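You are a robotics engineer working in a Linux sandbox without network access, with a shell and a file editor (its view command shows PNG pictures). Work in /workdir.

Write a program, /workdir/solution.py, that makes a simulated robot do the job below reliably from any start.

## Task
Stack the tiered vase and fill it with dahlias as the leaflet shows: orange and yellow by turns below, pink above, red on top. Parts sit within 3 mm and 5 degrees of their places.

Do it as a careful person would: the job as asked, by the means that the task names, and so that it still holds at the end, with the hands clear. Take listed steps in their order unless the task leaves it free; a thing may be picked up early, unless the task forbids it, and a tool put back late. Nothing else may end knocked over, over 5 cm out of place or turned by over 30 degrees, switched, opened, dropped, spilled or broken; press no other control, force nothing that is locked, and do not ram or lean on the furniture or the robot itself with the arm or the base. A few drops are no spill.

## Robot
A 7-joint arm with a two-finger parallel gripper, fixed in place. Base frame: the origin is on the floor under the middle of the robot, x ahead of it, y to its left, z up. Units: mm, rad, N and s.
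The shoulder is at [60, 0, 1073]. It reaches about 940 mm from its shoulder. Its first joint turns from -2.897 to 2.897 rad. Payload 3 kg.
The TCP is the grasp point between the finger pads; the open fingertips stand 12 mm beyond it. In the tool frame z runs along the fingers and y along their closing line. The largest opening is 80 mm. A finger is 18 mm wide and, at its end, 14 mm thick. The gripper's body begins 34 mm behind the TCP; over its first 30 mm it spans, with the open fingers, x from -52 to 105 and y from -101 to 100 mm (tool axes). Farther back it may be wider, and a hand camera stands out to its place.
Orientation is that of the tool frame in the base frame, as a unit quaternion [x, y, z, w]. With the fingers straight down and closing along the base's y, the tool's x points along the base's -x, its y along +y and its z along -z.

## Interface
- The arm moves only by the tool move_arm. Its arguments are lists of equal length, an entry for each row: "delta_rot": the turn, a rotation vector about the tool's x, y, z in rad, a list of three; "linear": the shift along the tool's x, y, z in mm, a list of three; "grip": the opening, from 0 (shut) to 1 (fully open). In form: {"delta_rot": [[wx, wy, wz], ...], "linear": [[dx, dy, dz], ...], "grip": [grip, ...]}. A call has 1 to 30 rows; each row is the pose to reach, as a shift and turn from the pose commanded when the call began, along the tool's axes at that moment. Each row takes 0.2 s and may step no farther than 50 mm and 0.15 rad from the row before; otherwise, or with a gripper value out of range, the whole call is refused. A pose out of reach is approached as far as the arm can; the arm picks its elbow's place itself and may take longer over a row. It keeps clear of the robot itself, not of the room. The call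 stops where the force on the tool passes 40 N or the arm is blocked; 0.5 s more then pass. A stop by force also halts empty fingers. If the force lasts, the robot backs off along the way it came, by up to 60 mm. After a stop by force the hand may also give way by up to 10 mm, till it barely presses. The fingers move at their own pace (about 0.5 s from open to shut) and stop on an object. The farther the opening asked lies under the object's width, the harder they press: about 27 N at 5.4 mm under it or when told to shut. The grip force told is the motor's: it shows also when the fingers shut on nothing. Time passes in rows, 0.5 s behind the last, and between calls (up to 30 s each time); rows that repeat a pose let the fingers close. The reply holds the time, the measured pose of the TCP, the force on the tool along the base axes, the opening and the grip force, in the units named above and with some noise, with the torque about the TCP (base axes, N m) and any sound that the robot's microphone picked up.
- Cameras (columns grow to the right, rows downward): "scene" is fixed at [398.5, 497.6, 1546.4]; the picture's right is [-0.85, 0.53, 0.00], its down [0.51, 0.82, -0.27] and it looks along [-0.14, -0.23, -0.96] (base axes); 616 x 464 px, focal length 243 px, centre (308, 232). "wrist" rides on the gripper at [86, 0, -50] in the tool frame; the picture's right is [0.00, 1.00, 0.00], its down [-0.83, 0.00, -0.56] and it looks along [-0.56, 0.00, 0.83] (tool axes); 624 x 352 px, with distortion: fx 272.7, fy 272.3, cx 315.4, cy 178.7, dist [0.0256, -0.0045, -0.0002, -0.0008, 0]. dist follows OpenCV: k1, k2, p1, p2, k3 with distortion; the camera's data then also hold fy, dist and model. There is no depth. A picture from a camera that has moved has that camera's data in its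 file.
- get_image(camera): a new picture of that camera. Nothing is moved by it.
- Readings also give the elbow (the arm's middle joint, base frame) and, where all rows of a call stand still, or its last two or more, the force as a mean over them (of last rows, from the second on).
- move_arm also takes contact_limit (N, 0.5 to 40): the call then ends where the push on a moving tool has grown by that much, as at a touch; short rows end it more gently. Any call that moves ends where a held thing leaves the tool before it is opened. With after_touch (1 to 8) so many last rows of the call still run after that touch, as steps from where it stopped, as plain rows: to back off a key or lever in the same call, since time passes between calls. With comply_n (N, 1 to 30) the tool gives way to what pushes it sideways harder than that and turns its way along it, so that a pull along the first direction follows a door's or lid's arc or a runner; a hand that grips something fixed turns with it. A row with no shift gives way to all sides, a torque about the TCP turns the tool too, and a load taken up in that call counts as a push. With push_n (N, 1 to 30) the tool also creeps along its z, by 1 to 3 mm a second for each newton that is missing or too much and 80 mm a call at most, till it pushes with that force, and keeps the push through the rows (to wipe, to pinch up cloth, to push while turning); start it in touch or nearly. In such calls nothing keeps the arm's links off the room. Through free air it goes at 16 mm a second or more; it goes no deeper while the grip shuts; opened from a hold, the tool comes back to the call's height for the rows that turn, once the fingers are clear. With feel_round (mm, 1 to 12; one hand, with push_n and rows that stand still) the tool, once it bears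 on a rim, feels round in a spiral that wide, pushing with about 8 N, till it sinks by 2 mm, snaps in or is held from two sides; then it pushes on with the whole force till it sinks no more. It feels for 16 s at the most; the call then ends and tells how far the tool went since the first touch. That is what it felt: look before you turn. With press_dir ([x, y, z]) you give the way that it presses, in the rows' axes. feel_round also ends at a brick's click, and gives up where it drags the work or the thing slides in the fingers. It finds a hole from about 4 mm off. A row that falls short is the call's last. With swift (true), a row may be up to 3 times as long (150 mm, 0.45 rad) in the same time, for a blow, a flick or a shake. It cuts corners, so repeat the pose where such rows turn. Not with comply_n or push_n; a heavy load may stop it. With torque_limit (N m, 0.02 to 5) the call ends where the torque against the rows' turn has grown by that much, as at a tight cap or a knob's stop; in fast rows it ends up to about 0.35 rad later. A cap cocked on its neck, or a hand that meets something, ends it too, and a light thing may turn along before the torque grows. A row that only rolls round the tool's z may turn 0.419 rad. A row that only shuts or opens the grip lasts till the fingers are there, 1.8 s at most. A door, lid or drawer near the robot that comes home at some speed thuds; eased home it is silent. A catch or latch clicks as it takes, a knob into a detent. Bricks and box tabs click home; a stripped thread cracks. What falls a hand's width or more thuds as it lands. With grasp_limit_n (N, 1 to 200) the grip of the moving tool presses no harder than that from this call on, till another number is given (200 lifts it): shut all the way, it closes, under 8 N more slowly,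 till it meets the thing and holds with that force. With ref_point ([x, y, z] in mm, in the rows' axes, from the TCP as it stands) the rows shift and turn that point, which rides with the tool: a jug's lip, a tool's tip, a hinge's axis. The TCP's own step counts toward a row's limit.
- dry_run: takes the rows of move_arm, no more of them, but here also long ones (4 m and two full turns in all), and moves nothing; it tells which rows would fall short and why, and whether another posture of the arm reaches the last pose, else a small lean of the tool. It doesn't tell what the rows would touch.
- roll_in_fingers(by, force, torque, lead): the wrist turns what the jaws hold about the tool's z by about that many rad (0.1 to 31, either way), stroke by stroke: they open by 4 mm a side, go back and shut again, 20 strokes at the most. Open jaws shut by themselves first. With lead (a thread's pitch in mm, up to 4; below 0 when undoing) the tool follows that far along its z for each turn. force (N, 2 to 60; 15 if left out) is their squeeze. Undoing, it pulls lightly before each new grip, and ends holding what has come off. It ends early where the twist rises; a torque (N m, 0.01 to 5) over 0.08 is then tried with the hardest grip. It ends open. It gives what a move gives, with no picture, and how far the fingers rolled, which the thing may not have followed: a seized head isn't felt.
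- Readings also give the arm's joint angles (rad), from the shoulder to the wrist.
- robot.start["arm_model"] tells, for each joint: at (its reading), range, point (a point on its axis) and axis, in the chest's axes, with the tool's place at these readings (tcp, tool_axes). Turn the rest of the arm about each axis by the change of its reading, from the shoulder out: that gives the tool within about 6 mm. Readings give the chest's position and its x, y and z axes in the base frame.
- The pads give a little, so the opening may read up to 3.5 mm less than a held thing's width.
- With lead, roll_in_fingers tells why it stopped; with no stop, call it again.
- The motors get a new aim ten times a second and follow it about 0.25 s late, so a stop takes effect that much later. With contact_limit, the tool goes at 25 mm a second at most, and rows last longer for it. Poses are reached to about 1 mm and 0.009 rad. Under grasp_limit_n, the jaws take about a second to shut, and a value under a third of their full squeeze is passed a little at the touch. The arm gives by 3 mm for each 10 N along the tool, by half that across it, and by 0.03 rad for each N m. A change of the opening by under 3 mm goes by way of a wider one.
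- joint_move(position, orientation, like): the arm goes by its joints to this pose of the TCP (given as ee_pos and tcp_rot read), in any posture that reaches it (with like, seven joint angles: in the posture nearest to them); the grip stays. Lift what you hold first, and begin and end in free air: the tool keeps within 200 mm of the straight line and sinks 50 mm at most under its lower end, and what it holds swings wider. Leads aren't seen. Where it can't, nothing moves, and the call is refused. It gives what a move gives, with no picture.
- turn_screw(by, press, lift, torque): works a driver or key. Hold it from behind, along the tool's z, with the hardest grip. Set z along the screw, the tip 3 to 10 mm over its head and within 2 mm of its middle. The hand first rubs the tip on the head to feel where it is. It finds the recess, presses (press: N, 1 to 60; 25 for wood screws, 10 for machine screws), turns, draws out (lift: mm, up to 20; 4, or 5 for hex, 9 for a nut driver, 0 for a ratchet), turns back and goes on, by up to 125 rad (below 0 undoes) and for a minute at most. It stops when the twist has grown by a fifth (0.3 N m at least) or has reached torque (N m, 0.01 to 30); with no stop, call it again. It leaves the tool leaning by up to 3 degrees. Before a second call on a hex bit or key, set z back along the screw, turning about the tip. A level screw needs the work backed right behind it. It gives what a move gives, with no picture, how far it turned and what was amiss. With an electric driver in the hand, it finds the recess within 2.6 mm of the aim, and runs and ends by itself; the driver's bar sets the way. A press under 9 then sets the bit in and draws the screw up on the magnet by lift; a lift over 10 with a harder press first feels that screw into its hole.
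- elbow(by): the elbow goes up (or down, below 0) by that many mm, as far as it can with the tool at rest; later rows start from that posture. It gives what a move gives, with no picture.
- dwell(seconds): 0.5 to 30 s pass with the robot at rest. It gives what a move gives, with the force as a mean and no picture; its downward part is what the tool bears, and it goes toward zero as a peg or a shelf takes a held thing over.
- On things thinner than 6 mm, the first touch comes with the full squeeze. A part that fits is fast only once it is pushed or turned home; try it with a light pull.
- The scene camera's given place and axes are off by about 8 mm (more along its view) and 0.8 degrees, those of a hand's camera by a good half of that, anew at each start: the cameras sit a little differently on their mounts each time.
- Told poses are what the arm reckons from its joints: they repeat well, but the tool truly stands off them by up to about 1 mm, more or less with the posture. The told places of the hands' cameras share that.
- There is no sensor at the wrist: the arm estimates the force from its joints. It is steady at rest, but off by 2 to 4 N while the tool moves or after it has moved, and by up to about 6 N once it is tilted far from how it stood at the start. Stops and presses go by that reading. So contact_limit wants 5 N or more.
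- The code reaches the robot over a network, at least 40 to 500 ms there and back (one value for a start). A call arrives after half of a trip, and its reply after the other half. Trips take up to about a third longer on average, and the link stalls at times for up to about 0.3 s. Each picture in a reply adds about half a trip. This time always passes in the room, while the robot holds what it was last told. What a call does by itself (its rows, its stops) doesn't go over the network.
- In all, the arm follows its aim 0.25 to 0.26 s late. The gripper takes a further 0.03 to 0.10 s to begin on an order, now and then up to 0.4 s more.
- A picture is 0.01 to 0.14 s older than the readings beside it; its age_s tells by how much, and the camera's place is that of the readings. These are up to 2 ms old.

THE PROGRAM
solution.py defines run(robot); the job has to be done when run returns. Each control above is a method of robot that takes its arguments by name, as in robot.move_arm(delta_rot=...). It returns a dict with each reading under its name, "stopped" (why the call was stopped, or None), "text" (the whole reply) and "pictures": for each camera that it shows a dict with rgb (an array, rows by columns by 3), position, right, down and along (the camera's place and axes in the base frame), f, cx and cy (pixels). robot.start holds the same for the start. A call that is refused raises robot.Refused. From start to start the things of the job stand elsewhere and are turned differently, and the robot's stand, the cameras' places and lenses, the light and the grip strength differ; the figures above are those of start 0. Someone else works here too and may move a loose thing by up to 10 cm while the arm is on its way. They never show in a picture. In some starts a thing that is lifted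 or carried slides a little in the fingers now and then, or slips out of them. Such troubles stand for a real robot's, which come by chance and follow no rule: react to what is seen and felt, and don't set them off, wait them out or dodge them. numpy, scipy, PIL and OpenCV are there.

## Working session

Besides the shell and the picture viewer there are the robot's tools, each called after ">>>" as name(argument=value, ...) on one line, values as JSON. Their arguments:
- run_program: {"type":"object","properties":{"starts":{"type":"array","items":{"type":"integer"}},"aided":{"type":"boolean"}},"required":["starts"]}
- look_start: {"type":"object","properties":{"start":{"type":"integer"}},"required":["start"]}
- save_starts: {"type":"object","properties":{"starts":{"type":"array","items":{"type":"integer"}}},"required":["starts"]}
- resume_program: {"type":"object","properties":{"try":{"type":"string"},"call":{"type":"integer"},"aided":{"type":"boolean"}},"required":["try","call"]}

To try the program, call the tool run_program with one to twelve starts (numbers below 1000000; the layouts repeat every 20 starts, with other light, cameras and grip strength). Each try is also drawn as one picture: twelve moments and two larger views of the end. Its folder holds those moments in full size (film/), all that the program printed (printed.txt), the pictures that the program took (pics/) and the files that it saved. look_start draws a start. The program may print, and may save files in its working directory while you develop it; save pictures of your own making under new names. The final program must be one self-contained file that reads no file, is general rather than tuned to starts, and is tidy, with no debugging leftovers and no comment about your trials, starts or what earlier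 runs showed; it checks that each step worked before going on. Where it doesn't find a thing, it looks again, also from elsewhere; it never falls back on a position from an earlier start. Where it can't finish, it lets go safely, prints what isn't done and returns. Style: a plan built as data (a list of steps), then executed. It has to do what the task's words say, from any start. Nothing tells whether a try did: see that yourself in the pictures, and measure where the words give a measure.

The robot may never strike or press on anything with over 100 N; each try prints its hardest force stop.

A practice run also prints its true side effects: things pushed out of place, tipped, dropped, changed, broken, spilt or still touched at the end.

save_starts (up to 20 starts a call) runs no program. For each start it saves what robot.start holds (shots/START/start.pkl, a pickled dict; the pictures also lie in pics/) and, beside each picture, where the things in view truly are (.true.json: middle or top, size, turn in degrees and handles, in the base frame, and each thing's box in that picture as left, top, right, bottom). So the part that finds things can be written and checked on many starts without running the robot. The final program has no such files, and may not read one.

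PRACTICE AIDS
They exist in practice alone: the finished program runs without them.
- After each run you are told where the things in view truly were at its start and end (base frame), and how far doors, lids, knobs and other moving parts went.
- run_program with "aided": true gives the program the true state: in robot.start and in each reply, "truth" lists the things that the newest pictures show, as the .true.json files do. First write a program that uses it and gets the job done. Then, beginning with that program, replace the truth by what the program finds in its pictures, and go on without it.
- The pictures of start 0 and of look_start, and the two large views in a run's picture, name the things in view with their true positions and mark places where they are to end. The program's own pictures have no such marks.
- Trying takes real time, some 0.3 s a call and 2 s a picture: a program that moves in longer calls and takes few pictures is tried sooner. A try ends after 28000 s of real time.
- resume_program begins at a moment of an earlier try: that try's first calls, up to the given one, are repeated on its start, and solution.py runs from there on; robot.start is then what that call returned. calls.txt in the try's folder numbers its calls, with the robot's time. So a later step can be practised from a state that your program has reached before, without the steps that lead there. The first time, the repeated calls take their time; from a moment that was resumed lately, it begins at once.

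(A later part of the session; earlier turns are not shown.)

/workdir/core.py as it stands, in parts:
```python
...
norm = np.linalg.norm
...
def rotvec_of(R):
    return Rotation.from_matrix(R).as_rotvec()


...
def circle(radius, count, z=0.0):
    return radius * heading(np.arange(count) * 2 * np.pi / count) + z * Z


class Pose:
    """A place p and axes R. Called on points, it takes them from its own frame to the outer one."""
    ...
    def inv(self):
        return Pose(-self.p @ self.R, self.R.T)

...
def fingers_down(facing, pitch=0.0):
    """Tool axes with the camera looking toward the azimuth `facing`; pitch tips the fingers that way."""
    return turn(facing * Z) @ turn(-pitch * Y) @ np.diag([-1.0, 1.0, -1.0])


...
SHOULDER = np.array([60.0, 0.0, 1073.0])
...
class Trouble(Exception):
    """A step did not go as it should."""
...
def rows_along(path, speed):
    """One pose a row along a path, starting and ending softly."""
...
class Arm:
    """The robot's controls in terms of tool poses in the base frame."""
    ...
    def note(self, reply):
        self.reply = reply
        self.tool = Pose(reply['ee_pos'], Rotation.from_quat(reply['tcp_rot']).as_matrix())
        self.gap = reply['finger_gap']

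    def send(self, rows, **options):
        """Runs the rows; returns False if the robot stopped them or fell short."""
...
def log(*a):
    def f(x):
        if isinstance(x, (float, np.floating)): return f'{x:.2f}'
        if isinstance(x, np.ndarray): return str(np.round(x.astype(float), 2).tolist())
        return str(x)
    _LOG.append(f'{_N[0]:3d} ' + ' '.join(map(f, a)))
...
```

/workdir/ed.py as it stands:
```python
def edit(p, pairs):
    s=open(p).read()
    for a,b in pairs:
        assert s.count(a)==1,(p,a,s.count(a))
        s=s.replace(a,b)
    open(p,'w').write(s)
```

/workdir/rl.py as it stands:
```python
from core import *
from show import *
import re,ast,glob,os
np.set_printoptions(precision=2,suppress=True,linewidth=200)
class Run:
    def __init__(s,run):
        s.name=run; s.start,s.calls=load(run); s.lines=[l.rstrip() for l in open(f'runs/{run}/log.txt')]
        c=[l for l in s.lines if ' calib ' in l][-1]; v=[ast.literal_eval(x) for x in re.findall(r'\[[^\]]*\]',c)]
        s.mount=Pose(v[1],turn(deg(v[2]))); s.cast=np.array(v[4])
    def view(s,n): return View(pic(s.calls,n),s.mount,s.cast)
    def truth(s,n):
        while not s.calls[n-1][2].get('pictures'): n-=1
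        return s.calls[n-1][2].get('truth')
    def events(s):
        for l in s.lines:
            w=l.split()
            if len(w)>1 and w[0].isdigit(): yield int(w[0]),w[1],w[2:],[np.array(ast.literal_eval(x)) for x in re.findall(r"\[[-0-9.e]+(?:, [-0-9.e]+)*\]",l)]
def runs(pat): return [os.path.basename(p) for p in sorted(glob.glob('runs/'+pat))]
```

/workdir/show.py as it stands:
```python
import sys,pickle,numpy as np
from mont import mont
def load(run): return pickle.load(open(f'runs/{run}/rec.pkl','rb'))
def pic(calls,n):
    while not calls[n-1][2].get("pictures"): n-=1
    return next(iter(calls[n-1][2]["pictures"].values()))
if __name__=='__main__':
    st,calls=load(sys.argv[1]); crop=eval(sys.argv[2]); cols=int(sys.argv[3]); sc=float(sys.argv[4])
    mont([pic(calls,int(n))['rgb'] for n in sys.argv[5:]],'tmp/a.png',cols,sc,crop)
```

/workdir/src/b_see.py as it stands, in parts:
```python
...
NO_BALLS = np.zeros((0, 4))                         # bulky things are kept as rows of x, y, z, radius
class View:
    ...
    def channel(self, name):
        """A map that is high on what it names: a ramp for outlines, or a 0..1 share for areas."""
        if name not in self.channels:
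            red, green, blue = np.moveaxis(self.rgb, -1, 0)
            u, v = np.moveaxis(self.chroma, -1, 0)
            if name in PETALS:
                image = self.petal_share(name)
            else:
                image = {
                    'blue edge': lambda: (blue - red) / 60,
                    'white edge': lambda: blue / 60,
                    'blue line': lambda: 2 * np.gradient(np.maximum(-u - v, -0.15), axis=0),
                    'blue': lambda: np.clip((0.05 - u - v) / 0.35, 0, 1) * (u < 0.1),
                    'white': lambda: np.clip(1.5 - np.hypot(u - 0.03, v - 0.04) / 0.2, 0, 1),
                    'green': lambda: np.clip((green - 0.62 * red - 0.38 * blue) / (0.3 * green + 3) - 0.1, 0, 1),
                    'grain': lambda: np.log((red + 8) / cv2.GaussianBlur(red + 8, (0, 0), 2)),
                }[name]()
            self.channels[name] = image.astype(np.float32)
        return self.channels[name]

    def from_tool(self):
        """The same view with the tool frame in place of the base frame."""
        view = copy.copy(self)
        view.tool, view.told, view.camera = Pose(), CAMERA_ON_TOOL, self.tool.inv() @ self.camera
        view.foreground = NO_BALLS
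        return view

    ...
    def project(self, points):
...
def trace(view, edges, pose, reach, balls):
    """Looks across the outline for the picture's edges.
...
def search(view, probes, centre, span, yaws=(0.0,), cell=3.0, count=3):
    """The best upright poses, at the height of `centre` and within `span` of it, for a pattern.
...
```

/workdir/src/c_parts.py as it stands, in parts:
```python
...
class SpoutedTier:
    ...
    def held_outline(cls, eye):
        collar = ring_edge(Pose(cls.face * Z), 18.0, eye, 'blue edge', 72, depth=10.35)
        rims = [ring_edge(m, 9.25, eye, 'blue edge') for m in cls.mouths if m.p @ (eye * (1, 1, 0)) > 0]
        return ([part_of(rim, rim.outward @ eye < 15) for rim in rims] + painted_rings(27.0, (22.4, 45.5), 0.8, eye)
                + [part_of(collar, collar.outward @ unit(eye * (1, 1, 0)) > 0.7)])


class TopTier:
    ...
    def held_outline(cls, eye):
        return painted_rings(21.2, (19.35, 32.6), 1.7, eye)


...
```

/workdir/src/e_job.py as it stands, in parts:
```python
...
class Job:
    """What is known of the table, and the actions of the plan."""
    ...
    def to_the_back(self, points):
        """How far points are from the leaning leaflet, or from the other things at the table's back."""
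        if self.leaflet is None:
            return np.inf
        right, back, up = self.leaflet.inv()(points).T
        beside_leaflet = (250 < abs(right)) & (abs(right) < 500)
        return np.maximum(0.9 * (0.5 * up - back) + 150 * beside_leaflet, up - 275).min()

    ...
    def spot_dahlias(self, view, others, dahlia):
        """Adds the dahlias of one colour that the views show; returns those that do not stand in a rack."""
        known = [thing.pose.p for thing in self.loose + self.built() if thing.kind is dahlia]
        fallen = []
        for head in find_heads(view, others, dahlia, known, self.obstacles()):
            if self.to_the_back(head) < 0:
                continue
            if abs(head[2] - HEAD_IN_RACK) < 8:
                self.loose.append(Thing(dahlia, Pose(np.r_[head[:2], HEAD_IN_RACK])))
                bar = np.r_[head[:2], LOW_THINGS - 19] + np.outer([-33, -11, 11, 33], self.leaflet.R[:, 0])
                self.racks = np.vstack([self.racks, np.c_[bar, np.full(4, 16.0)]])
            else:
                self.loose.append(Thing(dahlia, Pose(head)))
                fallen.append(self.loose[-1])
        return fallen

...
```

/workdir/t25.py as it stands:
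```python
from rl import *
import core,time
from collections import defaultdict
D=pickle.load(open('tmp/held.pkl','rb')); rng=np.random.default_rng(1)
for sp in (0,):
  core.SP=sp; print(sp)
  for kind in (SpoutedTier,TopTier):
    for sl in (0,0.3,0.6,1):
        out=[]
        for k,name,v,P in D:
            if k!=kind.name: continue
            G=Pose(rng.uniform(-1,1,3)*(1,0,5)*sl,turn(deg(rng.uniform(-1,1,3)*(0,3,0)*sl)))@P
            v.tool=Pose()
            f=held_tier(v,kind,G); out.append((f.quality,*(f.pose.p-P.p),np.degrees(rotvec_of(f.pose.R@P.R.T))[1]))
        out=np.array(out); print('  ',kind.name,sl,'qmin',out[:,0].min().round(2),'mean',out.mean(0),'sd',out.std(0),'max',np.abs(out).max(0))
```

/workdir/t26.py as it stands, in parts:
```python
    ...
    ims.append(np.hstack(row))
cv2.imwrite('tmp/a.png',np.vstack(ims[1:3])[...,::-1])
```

>>> run_program(starts=[20001,20002,20003,20004,20005,20006])

```text
start 20001: the program ran to its end; ended at 438 s after 262 calls; force stops 0; side effects: none; picture: runs/016_start20001/film.png
truly, at the start (base frame, mm): tiered vase middle [582.0, 155.0, 793.0], turned -49.0 degrees; spouted tier middle [360.0, 307.0, 811.0], turned -55.0 degrees; top tier middle [678.0, 1.0, 798.0], turned -46.0 degrees; orange dahlia middle [775.0, -8.0, 829.0], turned -46.0 degrees; yellow dahlia middle [221.0, 454.0, 829.0], turned -55.0 degrees; orange dahlia middle [333.0, 453.0, 829.0], turned -55.0 degrees; yellow dahlia middle [760.0, -118.0, 829.0], turned -46.0 degrees; orange dahlia middle [807.0, -165.0, 829.0], turned -46.0 degrees; yellow dahlia middle [294.0, 507.0, 829.0], turned -55.0 degrees; pink dahlia middle [371.0, 399.0, 829.0], turned -55.0 degrees; pink dahlia middle [263.0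, 401.0, 829.0], turned -55.0 degrees; pink dahlia middle [867.0, -103.0, 829.0], turned -46.0 degrees; pink dahlia middle [710.0, -71.0, 829.0], turned -46.0 degrees; red dahlia middle [825.0, -55.0, 829.0], turned -46.0 degrees; short dahlia rack middle [762.0, -56.0, 781.0], turned -46.0 degrees
truly, at the end (base frame, mm): tiered vase middle [582.0, 155.0, 793.0], turned -49.0 degrees; spouted tier middle [582.0, 154.0, 842.0], turned -139.0 degrees; top tier middle [582.0, 154.0, 903.0], turned 45.0 degrees; orange dahlia middle [640.0, 89.0, 835.0], turned 62.0 degrees; yellow dahlia middle [554.0, 72.0, 835.0], turned -93.0 degrees; orange dahlia middle [611.0, 237.0, 835.0], turned -114.0 degrees; yellow dahlia middle [668.0, 171.0, 835.0], turned 7.0 degrees; orange dahlia middle [497.0, 137.0, 835.0], turned -57.0 degrees; yellow dahlia middle [525.0, 221.0, 835.0], turned 56.0 degrees; pink dahlia middle [586.0, 204.0, 881.0], turned -110.0 degrees; pink dahlia middle [532.0, 158.0, 881.0], turned -157.0 degrees; pink dahlia middle [579.0, 104.0, 881.0], turned 47.0 degrees; pink dahlia middle [632.0, 150.0, 881.0], turned -80.0 degrees; red dahlia middle [580.0, 155.0, 948.0], turned -25.0 degrees; leaflet middle [740.0, 356.0, 893.0], turned -43.0 degrees; short dahlia rack middle [762.0, -56.0, 781.0], turned -46.0 degrees
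The vase is stacked and filled.

start 20002: the program ran to its end; ended at 514 s after 261 calls; force stops 0; side effects: none; picture: runs/016_start20002/film.png
truly, at the start (base frame, mm): tiered vase middle [303.0, 583.0, 793.0], turned -1.0 degrees; spouted tier middle [102.0, 512.0, 811.0], turned -5.0 degrees; top tier middle [475.0, 473.0, 798.0], turned -2.0 degrees; orange dahlia middle [552.0, 532.0, 829.0], turned -2.0 degrees; yellow dahlia middle [-101.0, 502.0, 829.0], turned -5.0 degrees; orange dahlia middle [-27.0, 586.0, 829.0], turned -5.0 degrees; yellow dahlia middle [617.0, 442.0, 829.0], turned -3.0 degrees; orange dahlia middle [683.0, 440.0, 829.0], turned -3.0 degrees; yellow dahlia middle [-93.0, 592.0, 829.0], turned -5.0 degrees; pink dahlia middle [39.0, 580.0, 829.0], turned -5.0 degrees; pink dahlia middle [-33.0, 500.0, 829.0], turned -5.0 degrees; pink dahlia middle [684.0, 526.0, 829.0], turned -3.0 degrees; pink dahlia middle [548.0, 442.0, 829.0], turned -3.0 degrees; red dahlia middle [621.0, 533.0, 829.0], turned -3.0 degrees; short dahlia rack middle [576.0, 489.0, 781.0], turned -2.0 degrees
truly, at the end (base frame, mm): tiered vase middle [303.0, 583.0, 793.0], turned -1.0 degrees; spouted tier middle [302.0, 583.0, 842.0], turned -92.0 degrees; top tier middle [302.0, 582.0, 903.0], turned 96.0 degrees; orange dahlia middle [390.0, 581.0, 835.0], turned 126.0 degrees; yellow dahlia middle [215.0, 585.0, 835.0], turned -16.0 degrees; orange dahlia middle [261.0, 660.0, 835.0], turned -65.0 degrees; yellow dahlia middle [344.0, 506.0, 835.0], turned 75.0 degrees; orange dahlia middle [257.0, 508.0, 835.0], turned -53.0 degrees; yellow dahlia middle [348.0, 657.0, 835.0], turned 72.0 degrees; pink dahlia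 middle [268.0, 619.0, 881.0], turned -62.0 degrees; pink dahlia middle [266.0, 548.0, 881.0], turned -102.0 degrees; pink dahlia middle [337.0, 547.0, 881.0], turned 98.0 degrees; pink dahlia middle [339.0, 617.0, 881.0], turned -40.0 degrees; red dahlia middle [302.0, 585.0, 949.0], turned 16.0 degrees; leaflet middle [277.0, 805.0, 893.0], turned -1.0 degrees; short dahlia rack middle [576.0, 489.0, 781.0], turned -2.0 degrees
The vase is stacked and filled.

start 20003: the program ran to its end; ended at 485 s after 260 calls; force stops 0; side effects: none; picture: runs/016_start20003/film.png
truly, at the start (base frame, mm): tiered vase middle [605.0, 227.0, 793.0], turned -46.0 degrees; spouted tier middle [379.0, 318.0, 811.0], turned -51.0 degrees; top tier middle [670.0, 19.0, 798.0], turned -45.0 degrees; orange dahlia middle [766.0, 11.0, 829.0], turned -45.0 degrees; yellow dahlia middle [231.0, 456.0, 829.0], turned -51.0 degrees; orange dahlia middle [343.0, 462.0, 829.0], turned -51.0 degrees; yellow dahlia middle [753.0, -99.0, 829.0], turned -45.0 degrees; orange dahlia middle [800.0, -145.0, 829.0], turned -45.0 degrees; yellow dahlia middle [301.0, 513.0, 829.0], turned -51.0 degrees; pink dahlia middle [384.0, 410.0, 829.0], turned -51.0 degrees; pink dahlia middle [277.0, 405.0, 829.0], turned -51.0 degrees; pink dahlia middle [860.0, -83.0, 829.0], turned -45.0 degrees; pink dahlia middle [703.0, -53.0, 829.0], turned -45.0 degrees; red dahlia middle [817.0, -35.0, 829.0], turned -45.0 degrees; long dahlia rack middle [341.0, 396.0, 781.0], turned -51.0 degrees; spray bottle middle [297.0, 735.0, 895.0], turned -115.0 degrees
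truly, at the end (base frame, mm): tiered vase middle [605.0, 227.0, 793.0], turned -46.0 degrees; spouted tier middle [605.0, 226.0, 842.0], turned -136.0 degrees; top tier middle [605.0, 226.0, 903.0], turned 49.0 degrees; orange dahlia middle [665.0, 164.0, 835.0], turned 88.0 degrees; yellow dahlia middle [581.0, 143.0, 835.0], turned -85.0 degrees; orange dahlia middle [629.0, 310.0, 835.0], turned -118.0 degrees; yellow dahlia middle [690.0, 247.0, 835.0], turned 8.0 degrees; orange dahlia middle [520.0, 206.0, 835.0], turned -44.0 degrees; yellow dahlia middle [545.0, 290.0, 835.0], turned 162.0 degrees; pink dahlia middle [606.0, 276.0, 881.0], turned -102.0 degrees; pink dahlia middle [555.0, 227.0, 881.0], turned -150.0 degrees; pink dahlia middle [604.0, 176.0, 881.0], turned 53.0 degrees; pink dahlia middle [655.0, 225.0, 881.0], turned -86.0 degrees; red dahlia middle [606.0, 228.0, 949.0], turned -21.0 degrees; leaflet middle [760.0, 374.0, 893.0], turned -44.0 degrees; short dahlia rack middle [754.0, -37.0, 781.0], turned -45.0 degrees
The vase is stacked and filled.

start 20004: the program ran to its end; ended at 484 s after 260 calls; force stops 0; side effects: none; picture: runs/016_start20004/film.png
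truly, at the start (base frame, mm): tiered vase middle [267.0, 536.0, 793.0], turned 15.0 degrees; spouted tier middle [71.0, 506.0, 811.0], turned 10.0 degrees; top tier middle [458.0, 467.0, 798.0], turned 1.0 degrees; orange dahlia middle [530.0, 531.0, 829.0], turned 1.0 degrees; yellow dahlia middle [-122.0, 443.0, 829.0], turned 10.0 degrees; orange dahlia middle [-73.0, 544.0, 829.0], turned 10.0 degrees; yellow dahlia middle [601.0, 446.0, 829.0], turned 1.0 degrees; orange dahlia middle [667.0, 449.0, 829.0], turned 1.0 degrees; yellow dahlia middle [-138.0, 532.0, 829.0], turned 10.0 degrees; pink dahlia middle [-8.0, 555.0, 829.0], turned 10.0 degrees; pink dahlia middle [-56.0, 459.0, 829.0], turned 10.0 degrees; pink dahlia middle [663.0, 535.0, 829.0], turned 1.0 degrees; pink dahlia middle [533.0, 441.0, 829.0], turned 1.0 degrees; red dahlia middle [598.0, 537.0, 829.0], turned 1.0 degrees; long dahlia rack middle [-17.0, 511.0, 781.0], turned 10.0 degrees; spray bottle trigger middle [-323.0, 764.0, 985.0], turned to -0.0 degrees (shut 0.0, open 20.0)
truly, at the end (base frame, mm): tiered vase middle [267.0, 536.0, 793.0], turned 15.0 degrees; spouted tier middle [267.0, 536.0, 842.0], turned -74.0 degrees; top tier middle [266.0, 536.0, 903.0], turned 127.0 degrees; orange dahlia middle [351.0, 560.0, 835.0], turned 146.0 degrees; yellow dahlia middle [183.0, 513.0, 835.0], turned -115.0 degrees; orange dahlia middle [205.0, 598.0, 835.0], turned -49.0 degrees; yellow dahlia middle [288.0, 621.0, 835.0], turned 74.0 degrees; orange dahlia middle [245.0, 452.0, 835.0], turned 6.0 degrees; yellow dahlia middle [329.0, 475.0, 835.0], turned -54.0 degrees; pink dahlia middle [223.0, 561.0, 881.0], turned -47.0 degrees; pink dahlia middle [242.0, 492.0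, 881.0], turned -67.0 degrees; pink dahlia middle [311.0, 511.0, 881.0], turned 111.0 degrees; pink dahlia middle [292.0, 580.0, 881.0], turned -18.0 degrees; red dahlia middle [267.0, 534.0, 949.0], turned 27.0 degrees; leaflet middle [270.0, 789.0, 893.0], turned -2.0 degrees; short dahlia rack middle [557.0, 490.0, 781.0], turned 1.0 degrees
truly, parts that move: spray bottle trigger turns from 0 (shut) to 20 (open) degrees: -0 at the start, -0 to -0 on the way, -0 at the end
The vase is stacked and filled.

start 20005: the program ran to its end; ended at 495 s after 261 calls; force stops 0; side effects: none; picture: runs/016_start20005/film.png
truly, at the start (base frame, mm): tiered vase middle [287.0, 540.0, 793.0], turned -25.0 degrees; spouted tier middle [59.0, 502.0, 811.0], turned -2.0 degrees; top tier middle [466.0, 475.0, 798.0], turned -3.0 degrees; orange dahlia middle [543.0, 534.0, 829.0], turned -3.0 degrees; yellow dahlia middle [-142.0, 481.0, 829.0], turned -2.0 degrees; orange dahlia middle [-74.0, 569.0, 829.0], turned -2.0 degrees; yellow dahlia middle [608.0, 444.0, 829.0], turned -3.0 degrees; orange dahlia middle [674.0, 442.0, 829.0], turned -3.0 degrees; yellow dahlia middle [-140.0, 571.0, 829.0], turned -2.0 degrees; pink dahlia middle [-7.0, 567.0, 829.0], turned -2.0 degrees; pink dahlia middle [-74.0, 482.0, 829.0], turned -2.0 degrees; pink dahlia middle [675.0, 528.0, 829.0], turned -3.0 degrees; pink dahlia middle [539.0, 444.0, 829.0], turned -3.0 degrees; red dahlia middle [612.0, 535.0, 829.0], turned -3.0 degrees; short dahlia rack middle [567.0, 491.0, 781.0], turned -3.0 degrees; leaflet middle [276.0, 801.0, 893.0], turned 2.0 degrees
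truly, at the end (base frame, mm): tiered vase middle [286.0, 540.0, 793.0], turned -25.0 degrees; spouted tier middle [286.0, 540.0, 842.0], turned -25.0 degrees; top tier middle [285.0, 541.0, 903.0], turned 102.0 degrees; orange dahlia middle [365.0, 503.0, 835.0], turned 6.0 degrees; yellow dahlia middle [293.0, 453.0, 835.0], turned -55.0 degrees; orange dahlia middle [279.0, 627.0, 835.0], turned -15.0 degrees; yellow dahlia middle [358.0, 590.0, 835.0], turned 32.0 degrees; orange dahlia middle [215.0, 491.0, 835.0], turned -31.0 degrees; yellow dahlia middle [208.0, 578.0, 835.0], turned -37.0 degrees; pink dahlia middle [269.0, 588.0, 881.0], turned -84.0 degrees; pink dahlia middle [238.0, 524.0, 881.0], turned 49.0 degrees; pink dahlia middle [303.0, 493.0, 881.0], turned 73.0 degrees; pink dahlia middle [333.0, 557.0, 881.0], turned 107.0 degrees; red dahlia middle [288.0, 542.0, 948.0], turned 21.0 degrees; leaflet middle [276.0, 801.0, 893.0], turned 2.0 degrees; short dahlia rack middle [567.0, 491.0, 781.0], turned -3.0 degrees
The vase is stacked and filled.

start 20006: the program ran to its end; ended at 484 s after 262 calls; force stops 0; side effects: none; picture: runs/016_start20006/film.png
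truly, at the start (base frame, mm): tiered vase middle [277.0, 548.0, 793.0], turned -11.0 degrees; spouted tier middle [62.0, 509.0, 811.0], turned 5.0 degrees; top tier middle [456.0, 480.0, 798.0], turned -1.0 degrees; orange dahlia middle [531.0, 541.0, 829.0], turned -1.0 degrees; yellow dahlia middle [-136.0, 465.0, 829.0], turned 5.0 degrees; orange dahlia middle [-77.0, 560.0, 829.0], turned 5.0 degrees; yellow dahlia middle [598.0, 453.0, 829.0], turned -1.0 degrees; orange dahlia middle [664.0, 453.0, 829.0], turned -1.0 degrees; yellow dahlia middle [-143.0, 555.0, 829.0], turned 5.0 degrees; pink dahlia middle [-11.0, 565.0, 829.0], turned 5.0 degrees; pink dahlia middle [-68.0, 474.0, 829.0], turned 5.0 degrees; pink dahlia middle [664.0, 539.0, 829.0], turned -1.0 degrees; pink dahlia middle [530.0, 451.0, 829.0], turned -1.0 degrees; red dahlia middle [600.0, 544.0, 829.0], turned -1.0 degrees; short dahlia rack middle [557.0, 498.0, 781.0], turned -1.0 degrees
truly, at the end (base frame, mm): tiered vase middle [277.0, 548.0, 793.0], turned -11.0 degrees; spouted tier middle [276.0, 548.0, 842.0], turned -100.0 degrees; top tier middle [277.0, 547.0, 903.0], turned 99.0 degrees; orange dahlia middle [362.0, 531.0, 835.0], turned 10.0 degrees; yellow dahlia middle [191.0, 564.0, 835.0], turned -15.0 degrees; orange dahlia middle [248.0, 630.0, 835.0], turned -76.0 degrees; yellow dahlia middle [334.0, 614.0, 835.0], turned 47.0 degrees; orange dahlia middle [220.0, 481.0, 835.0], turned -25.0 degrees; yellow dahlia middle [306.0, 466.0, 835.0], turned 8.0 degrees; pink dahlia middle [248.0, 589.0, 881.0], turned -70.0 degrees; pink dahlia middle [235.0, 519.0, 881.0], turned -100.0 degrees; pink dahlia middle [305.0, 506.0, 881.0], turned 91.0 degrees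; pink dahlia middle [318.0, 576.0, 881.0], turned -44.0 degrees; red dahlia middle [276.0, 549.0, 949.0], turned 28.0 degrees; leaflet middle [276.0, 783.0, 893.0], turned 0.0 degrees; short dahlia rack middle [557.0, 498.0, 781.0], turned -1.0 degrees
The vase is stacked and filled.
```

```bash
cd /workdir; cat > st.py <<'E'
import sys
from rl import *
for name in runs(sys.argv[1]):
    r=Run(name); ev=list(r.events())
    def q(what,i=0): return [float(w[i]) for n,k,w,a in ev if k==what]
    pres=[(n,' '.join(w[:2]),float(w[2]),a[0]) for n,k,w,a in ev if k=='presence']
    last=max(n for n,*_ in pres)
    fin=[p for p in pres if p[0]==last][-13:]
    from collections import Counter
    cnt=Counter(p[0] for p in pres)
    single=[p for p in pres if cnt[p[0]]==1]
    tiers=[float(w[0]) for n,k,w,a in ev if k=='tier' and w[0][0].isdigit()]
    held=[a[0] for n,k,w,a in ev if k=='held' and int(w[-1])>0]
    print(name,'sight',q('sighting'),'vf',q('vasefit'),'stock',[w[0] for n,k,w,a in ev if k=='stock'],'seen',min(q('seen',-1)),
      'seen_off %.1f'%max(norm(a[1]) for n,k,w,a in ev if k=='seen'),'held',min(q('held')),'vase',min(q('vase')),'tier',min(tiers,default=0),'after',min(p[2] for p in single),'final',sorted(p[2] for p in fin)[:3],'slide %.0f'%max([abs(h[2]) for h in held],default=0),
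      'choice',min(float(w[-2]) for n,k,w,a in ev if k=='choice'),'spot',min(q('spot')))
    for l in r.lines:
        if re.search('STOP|TROUBLE|SOUND|elbow|Trace|fallen|put_down',l): print('     ',l[:170])
E
python st.py '016*'; grep -h -E "tier (spouted|top)" runs/016*/log.txt | cut -c1-60 | sort -k5 | awk '{print $3,$5}' | tr '\n' ';'; grep -h " head " runs/016*/log.txt | awk '$5<0.8' | cut -c1-100
```

```text
016_start20001 sight [1.59] vf [0.88, 0.87] stock ['4'] seen 0.85 seen_off 2.6 held 0.89 vase 0.77 tier 0.69 after 0.81 final [0.7, 0.72, 0.74] slide 2 choice -8.25 spot 14.52
016_start20002 sight [1.64] vf [0.88, 0.86] stock ['4'] seen 0.85 seen_off 2.0 held 0.89 vase 0.77 tier 0.66 after 0.83 final [0.66, 0.67, 0.74] slide 1 choice -7.05 spot 12.12
016_start20003 sight [1.54] vf [0.87, 0.88] stock ['4'] seen 0.87 seen_off 2.0 held 0.9 vase 0.77 tier 0.68 after 0.77 final [0.67, 0.67, 0.74] slide 4 choice 0.39 spot 14.47
      122 STOP stopped in row 7: the force on the tool changed by as much as was asked; the commanded pose now lies on the row's line, as far along as the tool got [537.4, 296.
016_start20004 sight [1.66] vf [0.88, 0.86] stock ['4'] seen 0.87 seen_off 2.6 held 0.91 vase 0.72 tier 0.71 after 0.82 final [0.74, 0.75, 0.83] slide 15 choice -2.08 spot 14.51
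      230 STOP stopped in row 7: the force on the tool changed by as much as was asked; the commanded pose now lies on the row's line, as far along as the tool got [316.3, 508.
016_start20005 sight [1.61] vf [0.84, 0.89] stock ['4'] seen 0.77 seen_off 2.5 held 0.47 vase 0.74 tier 0.63 after 0.74 final [0.65, 0.66, 0.71] slide 3 choice -4.75 spot 14.47
      231 STOP stopped in row 6: the force on the tool changed by as much as was asked; the commanded pose now lies on the row's line, as far along as the tool got [303.7, 485.
016_start20006 sight [1.62] vf [0.87, 0.87] stock ['4'] seen 0.85 seen_off 2.2 held 0.78 vase 0.78 tier 0.67 after 0.8 final [0.62, 0.67, 0.77] slide 2 choice -4.18 spot 14.44
      231 STOP stopped in row 6: the force on the tool changed by as much as was asked; the commanded pose now lies on the row's line, as far along as the tool got [309.4, 500.
spouted 0.11;spouted 0.15;spouted 0.15;spouted 0.16;spouted 0.16;spouted 0.16;spouted 0.16;spouted 0.17;spouted 0.17;spouted 0.17;spouted 0.19;spouted 0.20;spouted 0.85;spouted 0.86;spouted 0.86;spouted 0.86;spouted 0.89;top 0.90;top 0.90;top 0.91;spouted 0.92;top 0.93;top 0.94;top 0.97; 16     head yellow 0.60 0.49 [1287.08, -259.51, 771.49] [0.33, 1.59]
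 16     head yellow 0.46 0.17 [1081.08, -110.13, 854.95] [0.28, 0.9]
 16     head yellow 0.46 0.34 [1249.99, -256.59, 789.77] [0.35, 1.72]
 16     head yellow 0.46 0.18 [1055.54, -114.76, 873.97] [0.28, 0.91]
 15     head orange 0.59 0.73 [787.7, 925.96, 789.78] [0.88, 0.31]
 15     head yellow 0.64 0.79 [654.01, 907.7, 801.18] [0.17, 0.99]
 15     head yellow 0.58 0.50 [1088.38, 722.95, 774.03] [0.34, 1.67]
 15     head yellow 0.48 0.49 [1079.69, 716.66, 779.46] [0.34, 1.73]
 15     head yellow 0.47 0.21 [812.95, 646.51, 879.24] [0.3, 0.97]
 15     head yellow 0.50 0.24 [1149.01, -60.84, 836.88] [0.3, 0.9]
 15     head yellow 0.47 0.28 [1011.61, -108.49, 904.09] [0.29, 1.01]
 15     head yellow 0.48 0.16 [858.27, 702.69, 828.44] [0.29, 1.0]
 15     head yellow 0.46 0.26 [840.06, 672.4, 847.39] [0.29, 1.01]
 16     head yellow 0.59 0.48 [664.95, 940.93, 782.04] [0.2, 1.02]
 16     head yellow 0.59 0.44 [1088.91, 721.46, 772.17] [0.36, 1.54]
 16     head yellow 0.59 0.50 [656.37, 912.59, 797.56] [0.19, 0.95]
 16     head yellow 0.55 0.55 [654.57, 904.15, 802.63] [0.19, 0.96]
 16     head yellow 0.49 0.35 [1062.28, 700.84, 788.59] [0.38, 1.66]
 16     head yellow 0.49 0.49 [652.27, 895.3, 808.67] [0.19, 0.97]
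 16     head yellow 0.47 0.18 [862.49, 726.04, 826.2] [0.31, 0.89]
 16     head yellow 0.56 0.29 [790.38, 625.5, 903.06] [0.28, 0.94]
 16     head yellow 0.48 0.32 [767.18, 606.05, 928.61] [0.28, 0.93]
```

```bash
cd /workdir; grep -h -A1 STOP runs/016*/log.txt | sed 's/the force on the tool changed.*got//' | cut -c1-220; grep -h -B3 -A6 "held 0.[4-6]" runs/016_start20005/log.txt | cut -c1-130 | head -30
```

```text
122 STOP stopped in row 7:  [537.4, 296.2, 873.5] [0.01, 0.32, 0.08] [-0.0, -0.0, -0.0] [-0.5, 1.0, 4.3] 38.80 [1.185, 0.389, -0.585, 2.229, -0.098, 0.531, 1.361]
122   in [-0.21, -0.33, -0.43] [-0.5, 1.0, 4.3] [1.185, 0.389, -0.585, 2.229, -0.098, 0.531, 1.361]
--
230 STOP stopped in row 7:  [316.3, 508.7, 920.3] [0.73, 0.5, 1.52] [-0.0, -0.0, -0.0] [-0.2, 1.1, 2.8] 39.60 [0.553, 0.3, 0.49, 2.161, 0.342, 0.712, -1.859]
230   in [0.46, -0.59, 1.12] [-0.2, 1.1, 2.8] [0.553, 0.3, 0.49, 2.161, 0.342, 0.712, -1.859]
--
231 STOP stopped in row 6:  [303.7, 485.3, 921.6] [-0.41, -0.58, 2.2] [0.0, -0.01, 0.0] [-1.4, 1.7, 0.7] 40.20 [0.939, 0.143, 0.169, 2.402, 0.522, 0.365, -1.264]
231   in [-1.21, 0.73, 1.61] [-1.4, 1.7, 0.7] [0.939, 0.143, 0.169, 2.402, 0.522, 0.365, -1.264]
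--
231 STOP stopped in row 6:  [309.4, 500.5, 921.4] [-0.27, -0.0, 1.11] [0.0, -0.0, 0.0] [0.9, -1.2, 0.9] 40.10 [1.045, 0.195, 0.033, 2.293, 0.627, 0.527, -1.616]
231   in [-0.46, 0.13, 0.57] [0.9, -1.2, 0.9] [1.045, 0.195, 0.033, 2.293, 0.627, 0.527, -1.616]
 20     travel [1053.0, 1053.0, 1050.0, 1042.0, 1034.0, 1026.0, 1019.0, 1011.0, 1003.0, 995.0, 986.0, 978.0, 970.0, 962.0, 953.0] 
 22   seen [58.46, 501.83, 768.43] [-0.41, -0.26, 1.33] 0.77
 25   grip 35.90 [0.36, -0.24, 73.17] [-1.2, -0.4, -0.2]
 27   held 0.59 [0.68, -0.13, 73.63] tip [0.68, -0.13, 73.63] turn [0.02, -0.04, -0.13] 0
 27 spot 17.27 0
 27     travel [898.0, 893.0, 895.0, 897.0, 899.0, 901.0, 903.0, 904.0, 906.0] [285.43, 540.55, 905.52]
 29   held 0.65 [1.17, -0.09, 73.46] tip [1.17, -0.09, 73.46] turn [-0.04, 0.18, 0.19] 0
 29   vase 0.84 [-0.17, -0.05, -0.11] 0.00
 29   miss [-0.61, -0.89, 20.08]
 31   held 0.66 [0.81, -0.24, 73.64] tip [0.81, -0.24, 73.64] turn [0.06, 0.02, 0.11] 0
 31   vase 0.84 [0.16, -0.1, 0.17] 0.01
 31   miss [0.55, 0.41, 3.6]
 34   in [0.34, -0.27, -0.5] [-1.7, 0.4, -0.6] [1.103, 0.398, 0.073, 2.08, -0.037, 0.674, -1.499]
 37     presence spouted tier 0.74 [-0.81, -0.5, -0.41]
 37 choice stack the top tier 0.77 1
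 37 pick top tier [465.1, 475.25, 766.21] roll -84.53 stem [-0.0, -0.0, 1.0] axis [0.0, -0.0, -1.0]
--
 44   held 0.82 [-0.49, -0.01, 28.08] tip [-0.49, -0.01, 28.08] turn [0.05, 0.09, -0.01] 0
 44 spot 14.58 0
 44     travel [860.0, 860.0, 863.0, 869.0, 875.0, 882.0, 888.0, 894.0, 901.0, 907.0, 914.0, 924.0, 934.0, 934.0, 934.0] [286.56, 
 46   held 0.68 [-0.76, 0.05, 28.21] tip [-0.76, 0.05, 28.21] turn [0.03, -0.01, -0.0] 0
 46   vase 0.85 [-0.03, -0.0, 0.25] 0.02
 46   tier 0.68 [-0.48, -0.22, -0.21] -0.01
 46   miss [0.26, -0.56, 20.09]
 48   held 0.47 [-0.62, 0.03, 28.15] tip [-0.62, 0.03, 28.15] turn [0.03, 0.04, -0.01] 0
 48   vase 0.86 [-0.05, 0.13, -0.25] 0.00
 48   tier 0.69 [-0.45, -0.18, -0.31] -0.23
 48   miss [-0.15, 0.24, 4.1]
 51   in [0.06, 0.05, -0.19] [0.1, 0.3, 0.3] [1.152, 0.335, 0.023, 2.093, -0.01, 0.709, -0.806]
 54     presence top tier 0.84 [-1.62, -0.22, -1.31]
```

View /workdir/runs/016_start20005/film.png

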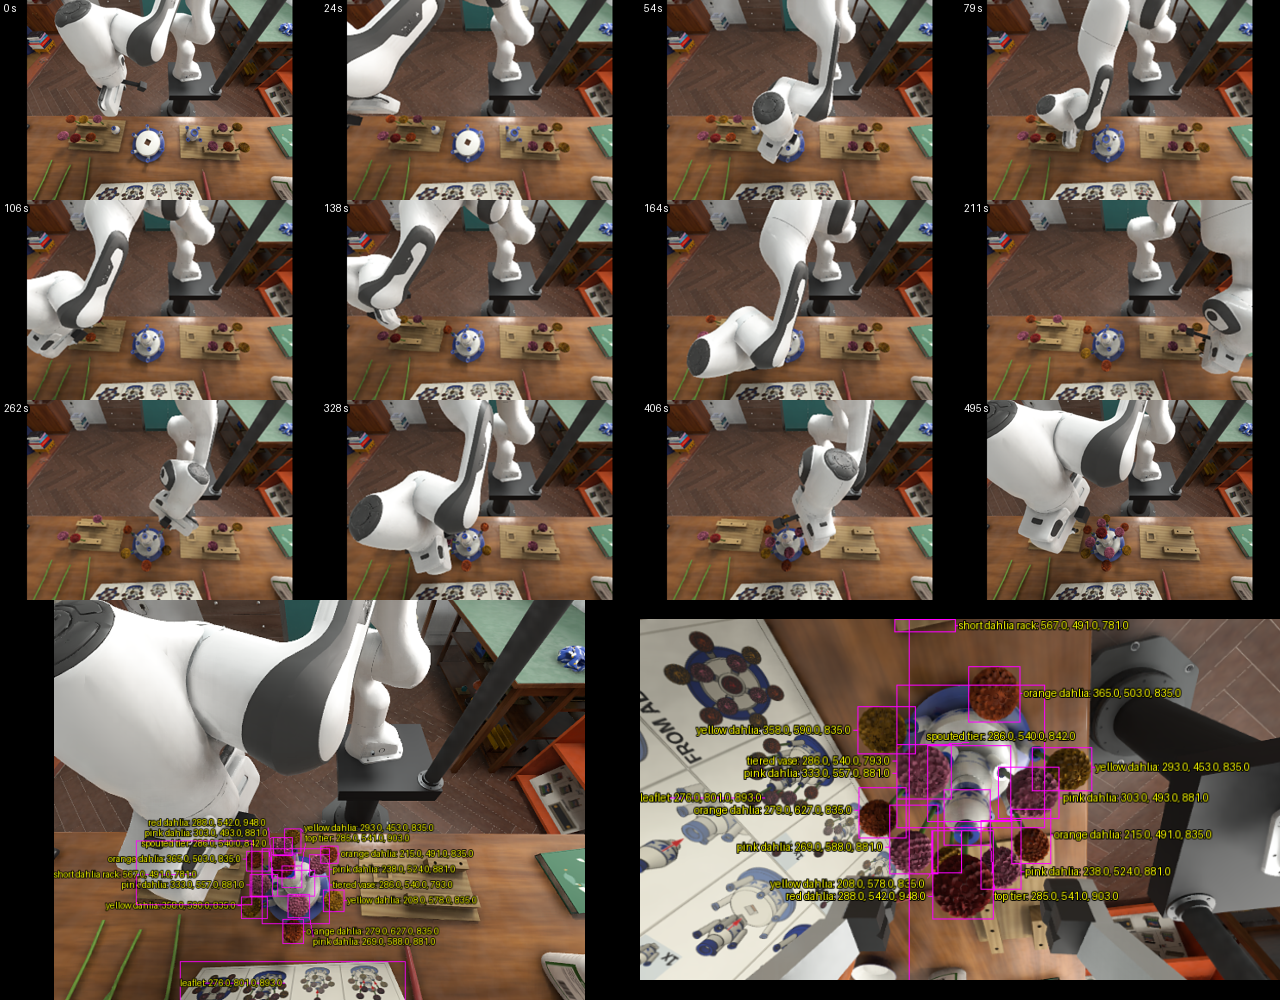

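```bash
cd /workdir; cat > t28.py <<'E'
from rl import *
r=Run('016_start20005')
ims=[]
for n,kind,P in ((48,TopTier,Pose((-0.6,0,28.15),fingers_down(0.0).T)),(27,SpoutedTier,Pose((0.7,-0.1,73.6),fingers_down(0.0).T))):
    v=r.view(n); vt=v.from_tool()
    im=cv2.resize(pic(r.calls,n)['rgb'],None,fx=4,fy=4,interpolation=cv2.INTER_CUBIC)
    ch=cv2.resize(np.clip(128+400*v.channel('blue line'),0,255).astype(np.uint8),None,fx=4,fy=4,interpolation=cv2.INTER_CUBIC)[...,None].repeat(3,2)
    for e in kind.held_outline(P.inv()(vt.camera.p)):
        pts,nrm,off,found,noise=trace(vt,[e],P,2,NO_BALLS); print(e.channel,found.mean(),off.round(1))
        for p in vt.project(P(e.points)): cv2.circle(im,tuple(np.rint((p+.5)*4-.5).astype(int).tolist()),1,(255,0,0),-1)
    ims.append(np.hstack([im[4*150:4*280,4*235:4*395],ch[4*150:4*280,4*235:4*395]]))
cv2.imwrite('tmp/a.png',np.vstack(ims)[...,::-1])
E
python t28.py
```

```text
blue line 0.2 [ 0.6  0.4  0.2  0.4  0.4  0.5  0.1  0.1  0.5  0.5  0.6  0.6  1.   0.2  0.4  0.4 -0.2 -0.5 -2.5 -2.4]
blue line 0.75 [ 0.4  0.4  0.4  0.5  0.1  0.2  0.5  0.2  0.3  0.1  0.1  0.3  0.2  0.3  0.1  0.  -0.   0.2  0.2  0. ]
blue edge 0.9285714285714286 [-1.2 -1.3 -1.  -1.  -1.1 -1.  -0.8 -0.6 -0.5 -0.4 -0.2 -0.3 -0.   0.3]
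blue edge 0.9285714285714286 [-0.5 -0.1 -0.5 -0.4 -0.4 -0.3 -0.1 -0.4 -1.  -1.  -0.8 -0.5 -0.8 -0.6]
blue line 0.1 [-2.   1.3  0.1 -0.4 -0.4 -0.1  0.  -0.3  0.   0.   0.2 -0.  -0.3  0.  -0.1 -0.2 -0.3  0.1  0.9  1. ]
blue line 0.45 [-0.6 -0.6 -0.5 -0.4 -0.2 -0.4 -0.2 -0.4 -0.4 -0.4 -0.4 -0.3 -0.1 -0.1 -0.4 -0.1 -0.3 -0.4 -0.5 -0.5]
blue edge 1.0 [-0.1 -0.4  0.5 -0.2 -0.1 -0.   0.2  0.5  0.2  0.3  0.1 -0.   0.1  0.  -0.4 -0.1 -0.  -0.2 -0.1]
```

View /workdir/tmp/a.png

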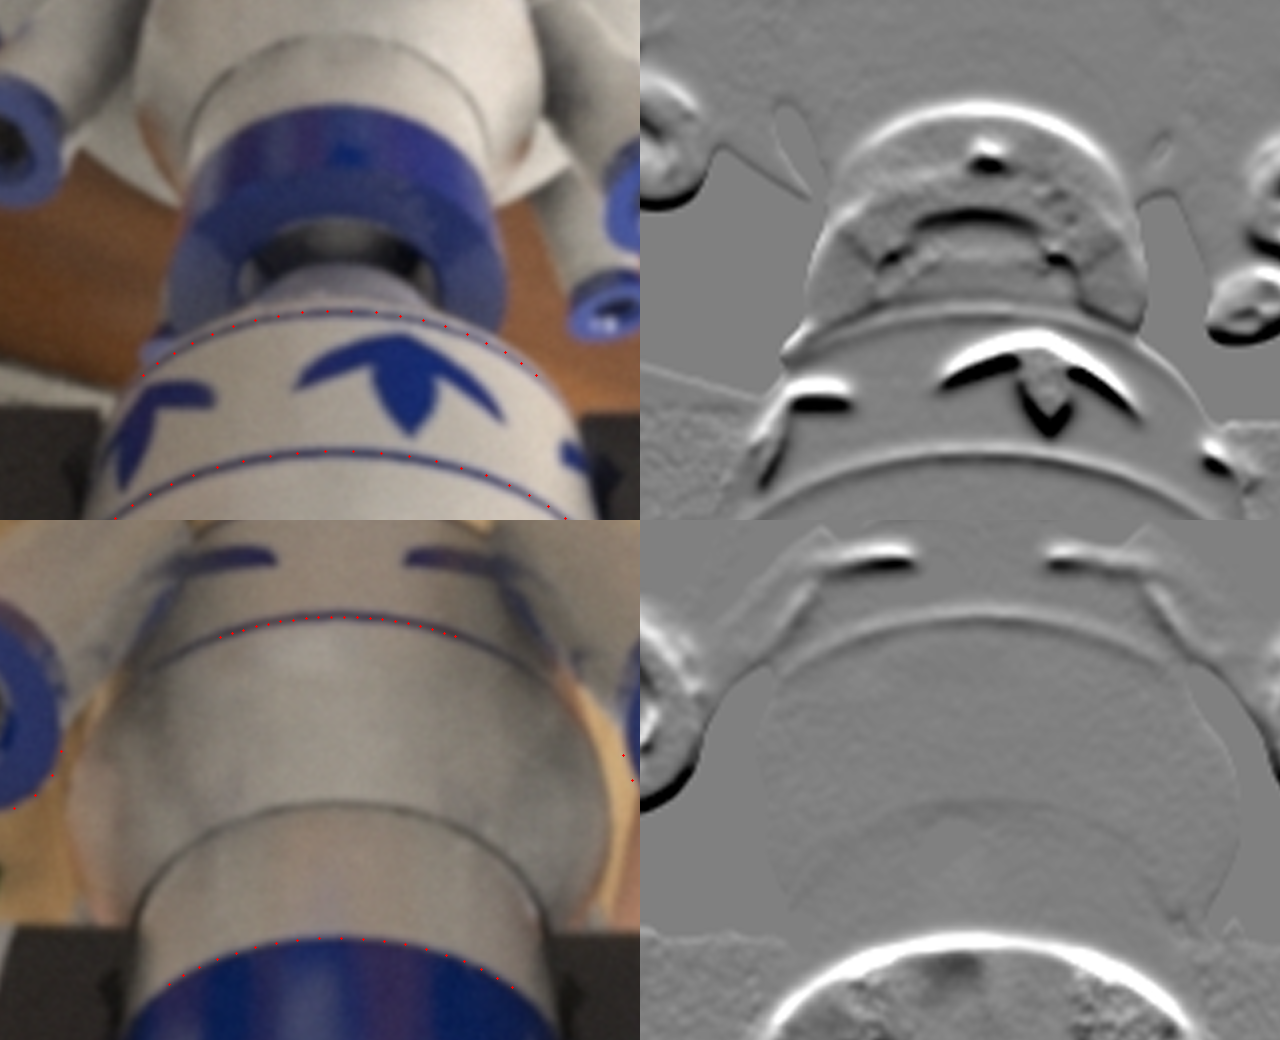

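```bash
cd /workdir; python - <<'E'
from ed import edit
edit('src/b_see.py',[("lambda: 2 * np.gradient","lambda: 5 * np.gradient")])
edit('src/e_job.py',[("""            if self.to_the_back(head) < 0:
                continue
""","""            if self.to_the_back(head) < 0 or norm(head - SHOULDER) > 950:
                continue
""")])
E
python build.py dev; python t25.py; cat > x_slip.py <<'E'

# ---- practice harness: lets go of parts in mid-carry
import os as _os
_CFG = dict(p_flower=0.55, p_tier=0.0, seed=1, most=6)
_S = dict(rng=None, left=None, dropped=set(), n=0)
_pick0, _follow0, _put0 = Job.pick, Arm.follow, Job.put_in
def _put(self, step):
    if _S['rng'] is None:
        _S['rng'] = np.random.default_rng(int(abs(self.vase.p[0]) * 10) + _CFG['seed'])
    p = _CFG['p_flower'] if isinstance(step.kind, Dahlia) else _CFG['p_tier']
    _S['want'] = step not in _S['dropped'] and _S['rng'].random() < p and _S['n'] < _CFG['most']
    _S['dropped'].add(step); _S['job'] = self; _S['step'] = step
    _put0(self, step)
def _follow(self, paths, speed):
    job = _S.get('job')
    if _S.get('want') and job.load and speed == 140:
        rows = [row for path in paths for row in rows_along(path, speed)]
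        k = int(_S['rng'].integers(0, len(rows)))
        _S['want'] = False; _S['n'] += 1
        if k > 25:
            self.send(rows[:k - 25]); rows = rows[k - 25:]; k = 25
        rows = (rows + [rows[-1]] * 2)[:k + 2]
        steps = [self.tool.inv() @ row for row in rows]
        self.note(self.robot.move_arm(delta_rot=[rotvec_of(s.R).tolist() for s in steps], linear=[s.p.tolist() for s in steps],
                  grip=[0.0 if i < k else (job.load.kind.width + 10) / 80 for i in range(len(steps))]))
        self.opening = job.load.kind.width + 10
        self.send([self.tool] * 3)
        log('DROP', _S['step'].name, job.leaflet.inv()(rows[k].p))
        raise Trouble('let go for practice')
    _follow0(self, paths, speed)
Job.put_in, Arm.follow = _put, _follow
E
python build.py exp x_slip.py
```

```text
dev 1365 lines
0
   spouted tier 0 qmin 0.93 mean [ 0.99 -0.    0.1  -0.05 -0.02] sd [0.02 0.27 0.16 0.19 0.12] max [1.   0.58 0.35 0.53 0.29]
   spouted tier 0.3 qmin 0.93 mean [ 0.98  0.01  0.09 -0.04  0.  ] sd [0.02 0.32 0.16 0.26 0.23] max [1.   0.74 0.35 0.77 0.65]
   spouted tier 0.6 qmin 0.91 mean [0.98 0.09 0.08 0.03 0.11] sd [0.02 0.37 0.15 0.4  0.46] max [1.   1.08 0.38 1.1  1.08]
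   spouted tier 1 qmin 0.92 mean [ 0.98  0.01  0.09 -0.07 -0.02] sd [0.02 0.3  0.17 0.39 0.45] max [1.   0.82 0.38 0.96 1.32]
   top tier 0 qmin 0.92 mean [ 0.98  0.02  0.02 -0.02  0.01] sd [0.02 0.29 0.15 0.24 0.05] max [1.   0.87 0.35 0.52 0.13]
   top tier 0.3 qmin 0.92 mean [ 0.98  0.03  0.02 -0.02  0.01] sd [0.02 0.39 0.15 0.47 0.43] max [1.   1.26 0.35 1.28 0.91]
   top tier 0.6 qmin 0.9 mean [ 0.98 -0.03  0.01  0.11  0.11] sd [0.02 0.45 0.16 0.87 0.75] max [1.   1.27 0.33 2.18 1.83]
   top tier 1 qmin 0.92 mean [ 0.98  0.05  0.01 -0.09 -0.06] sd [0.02 0.36 0.16 0.98 0.9 ] max [1.   0.98 0.35 2.79 2.64]
exp 1365 lines
```

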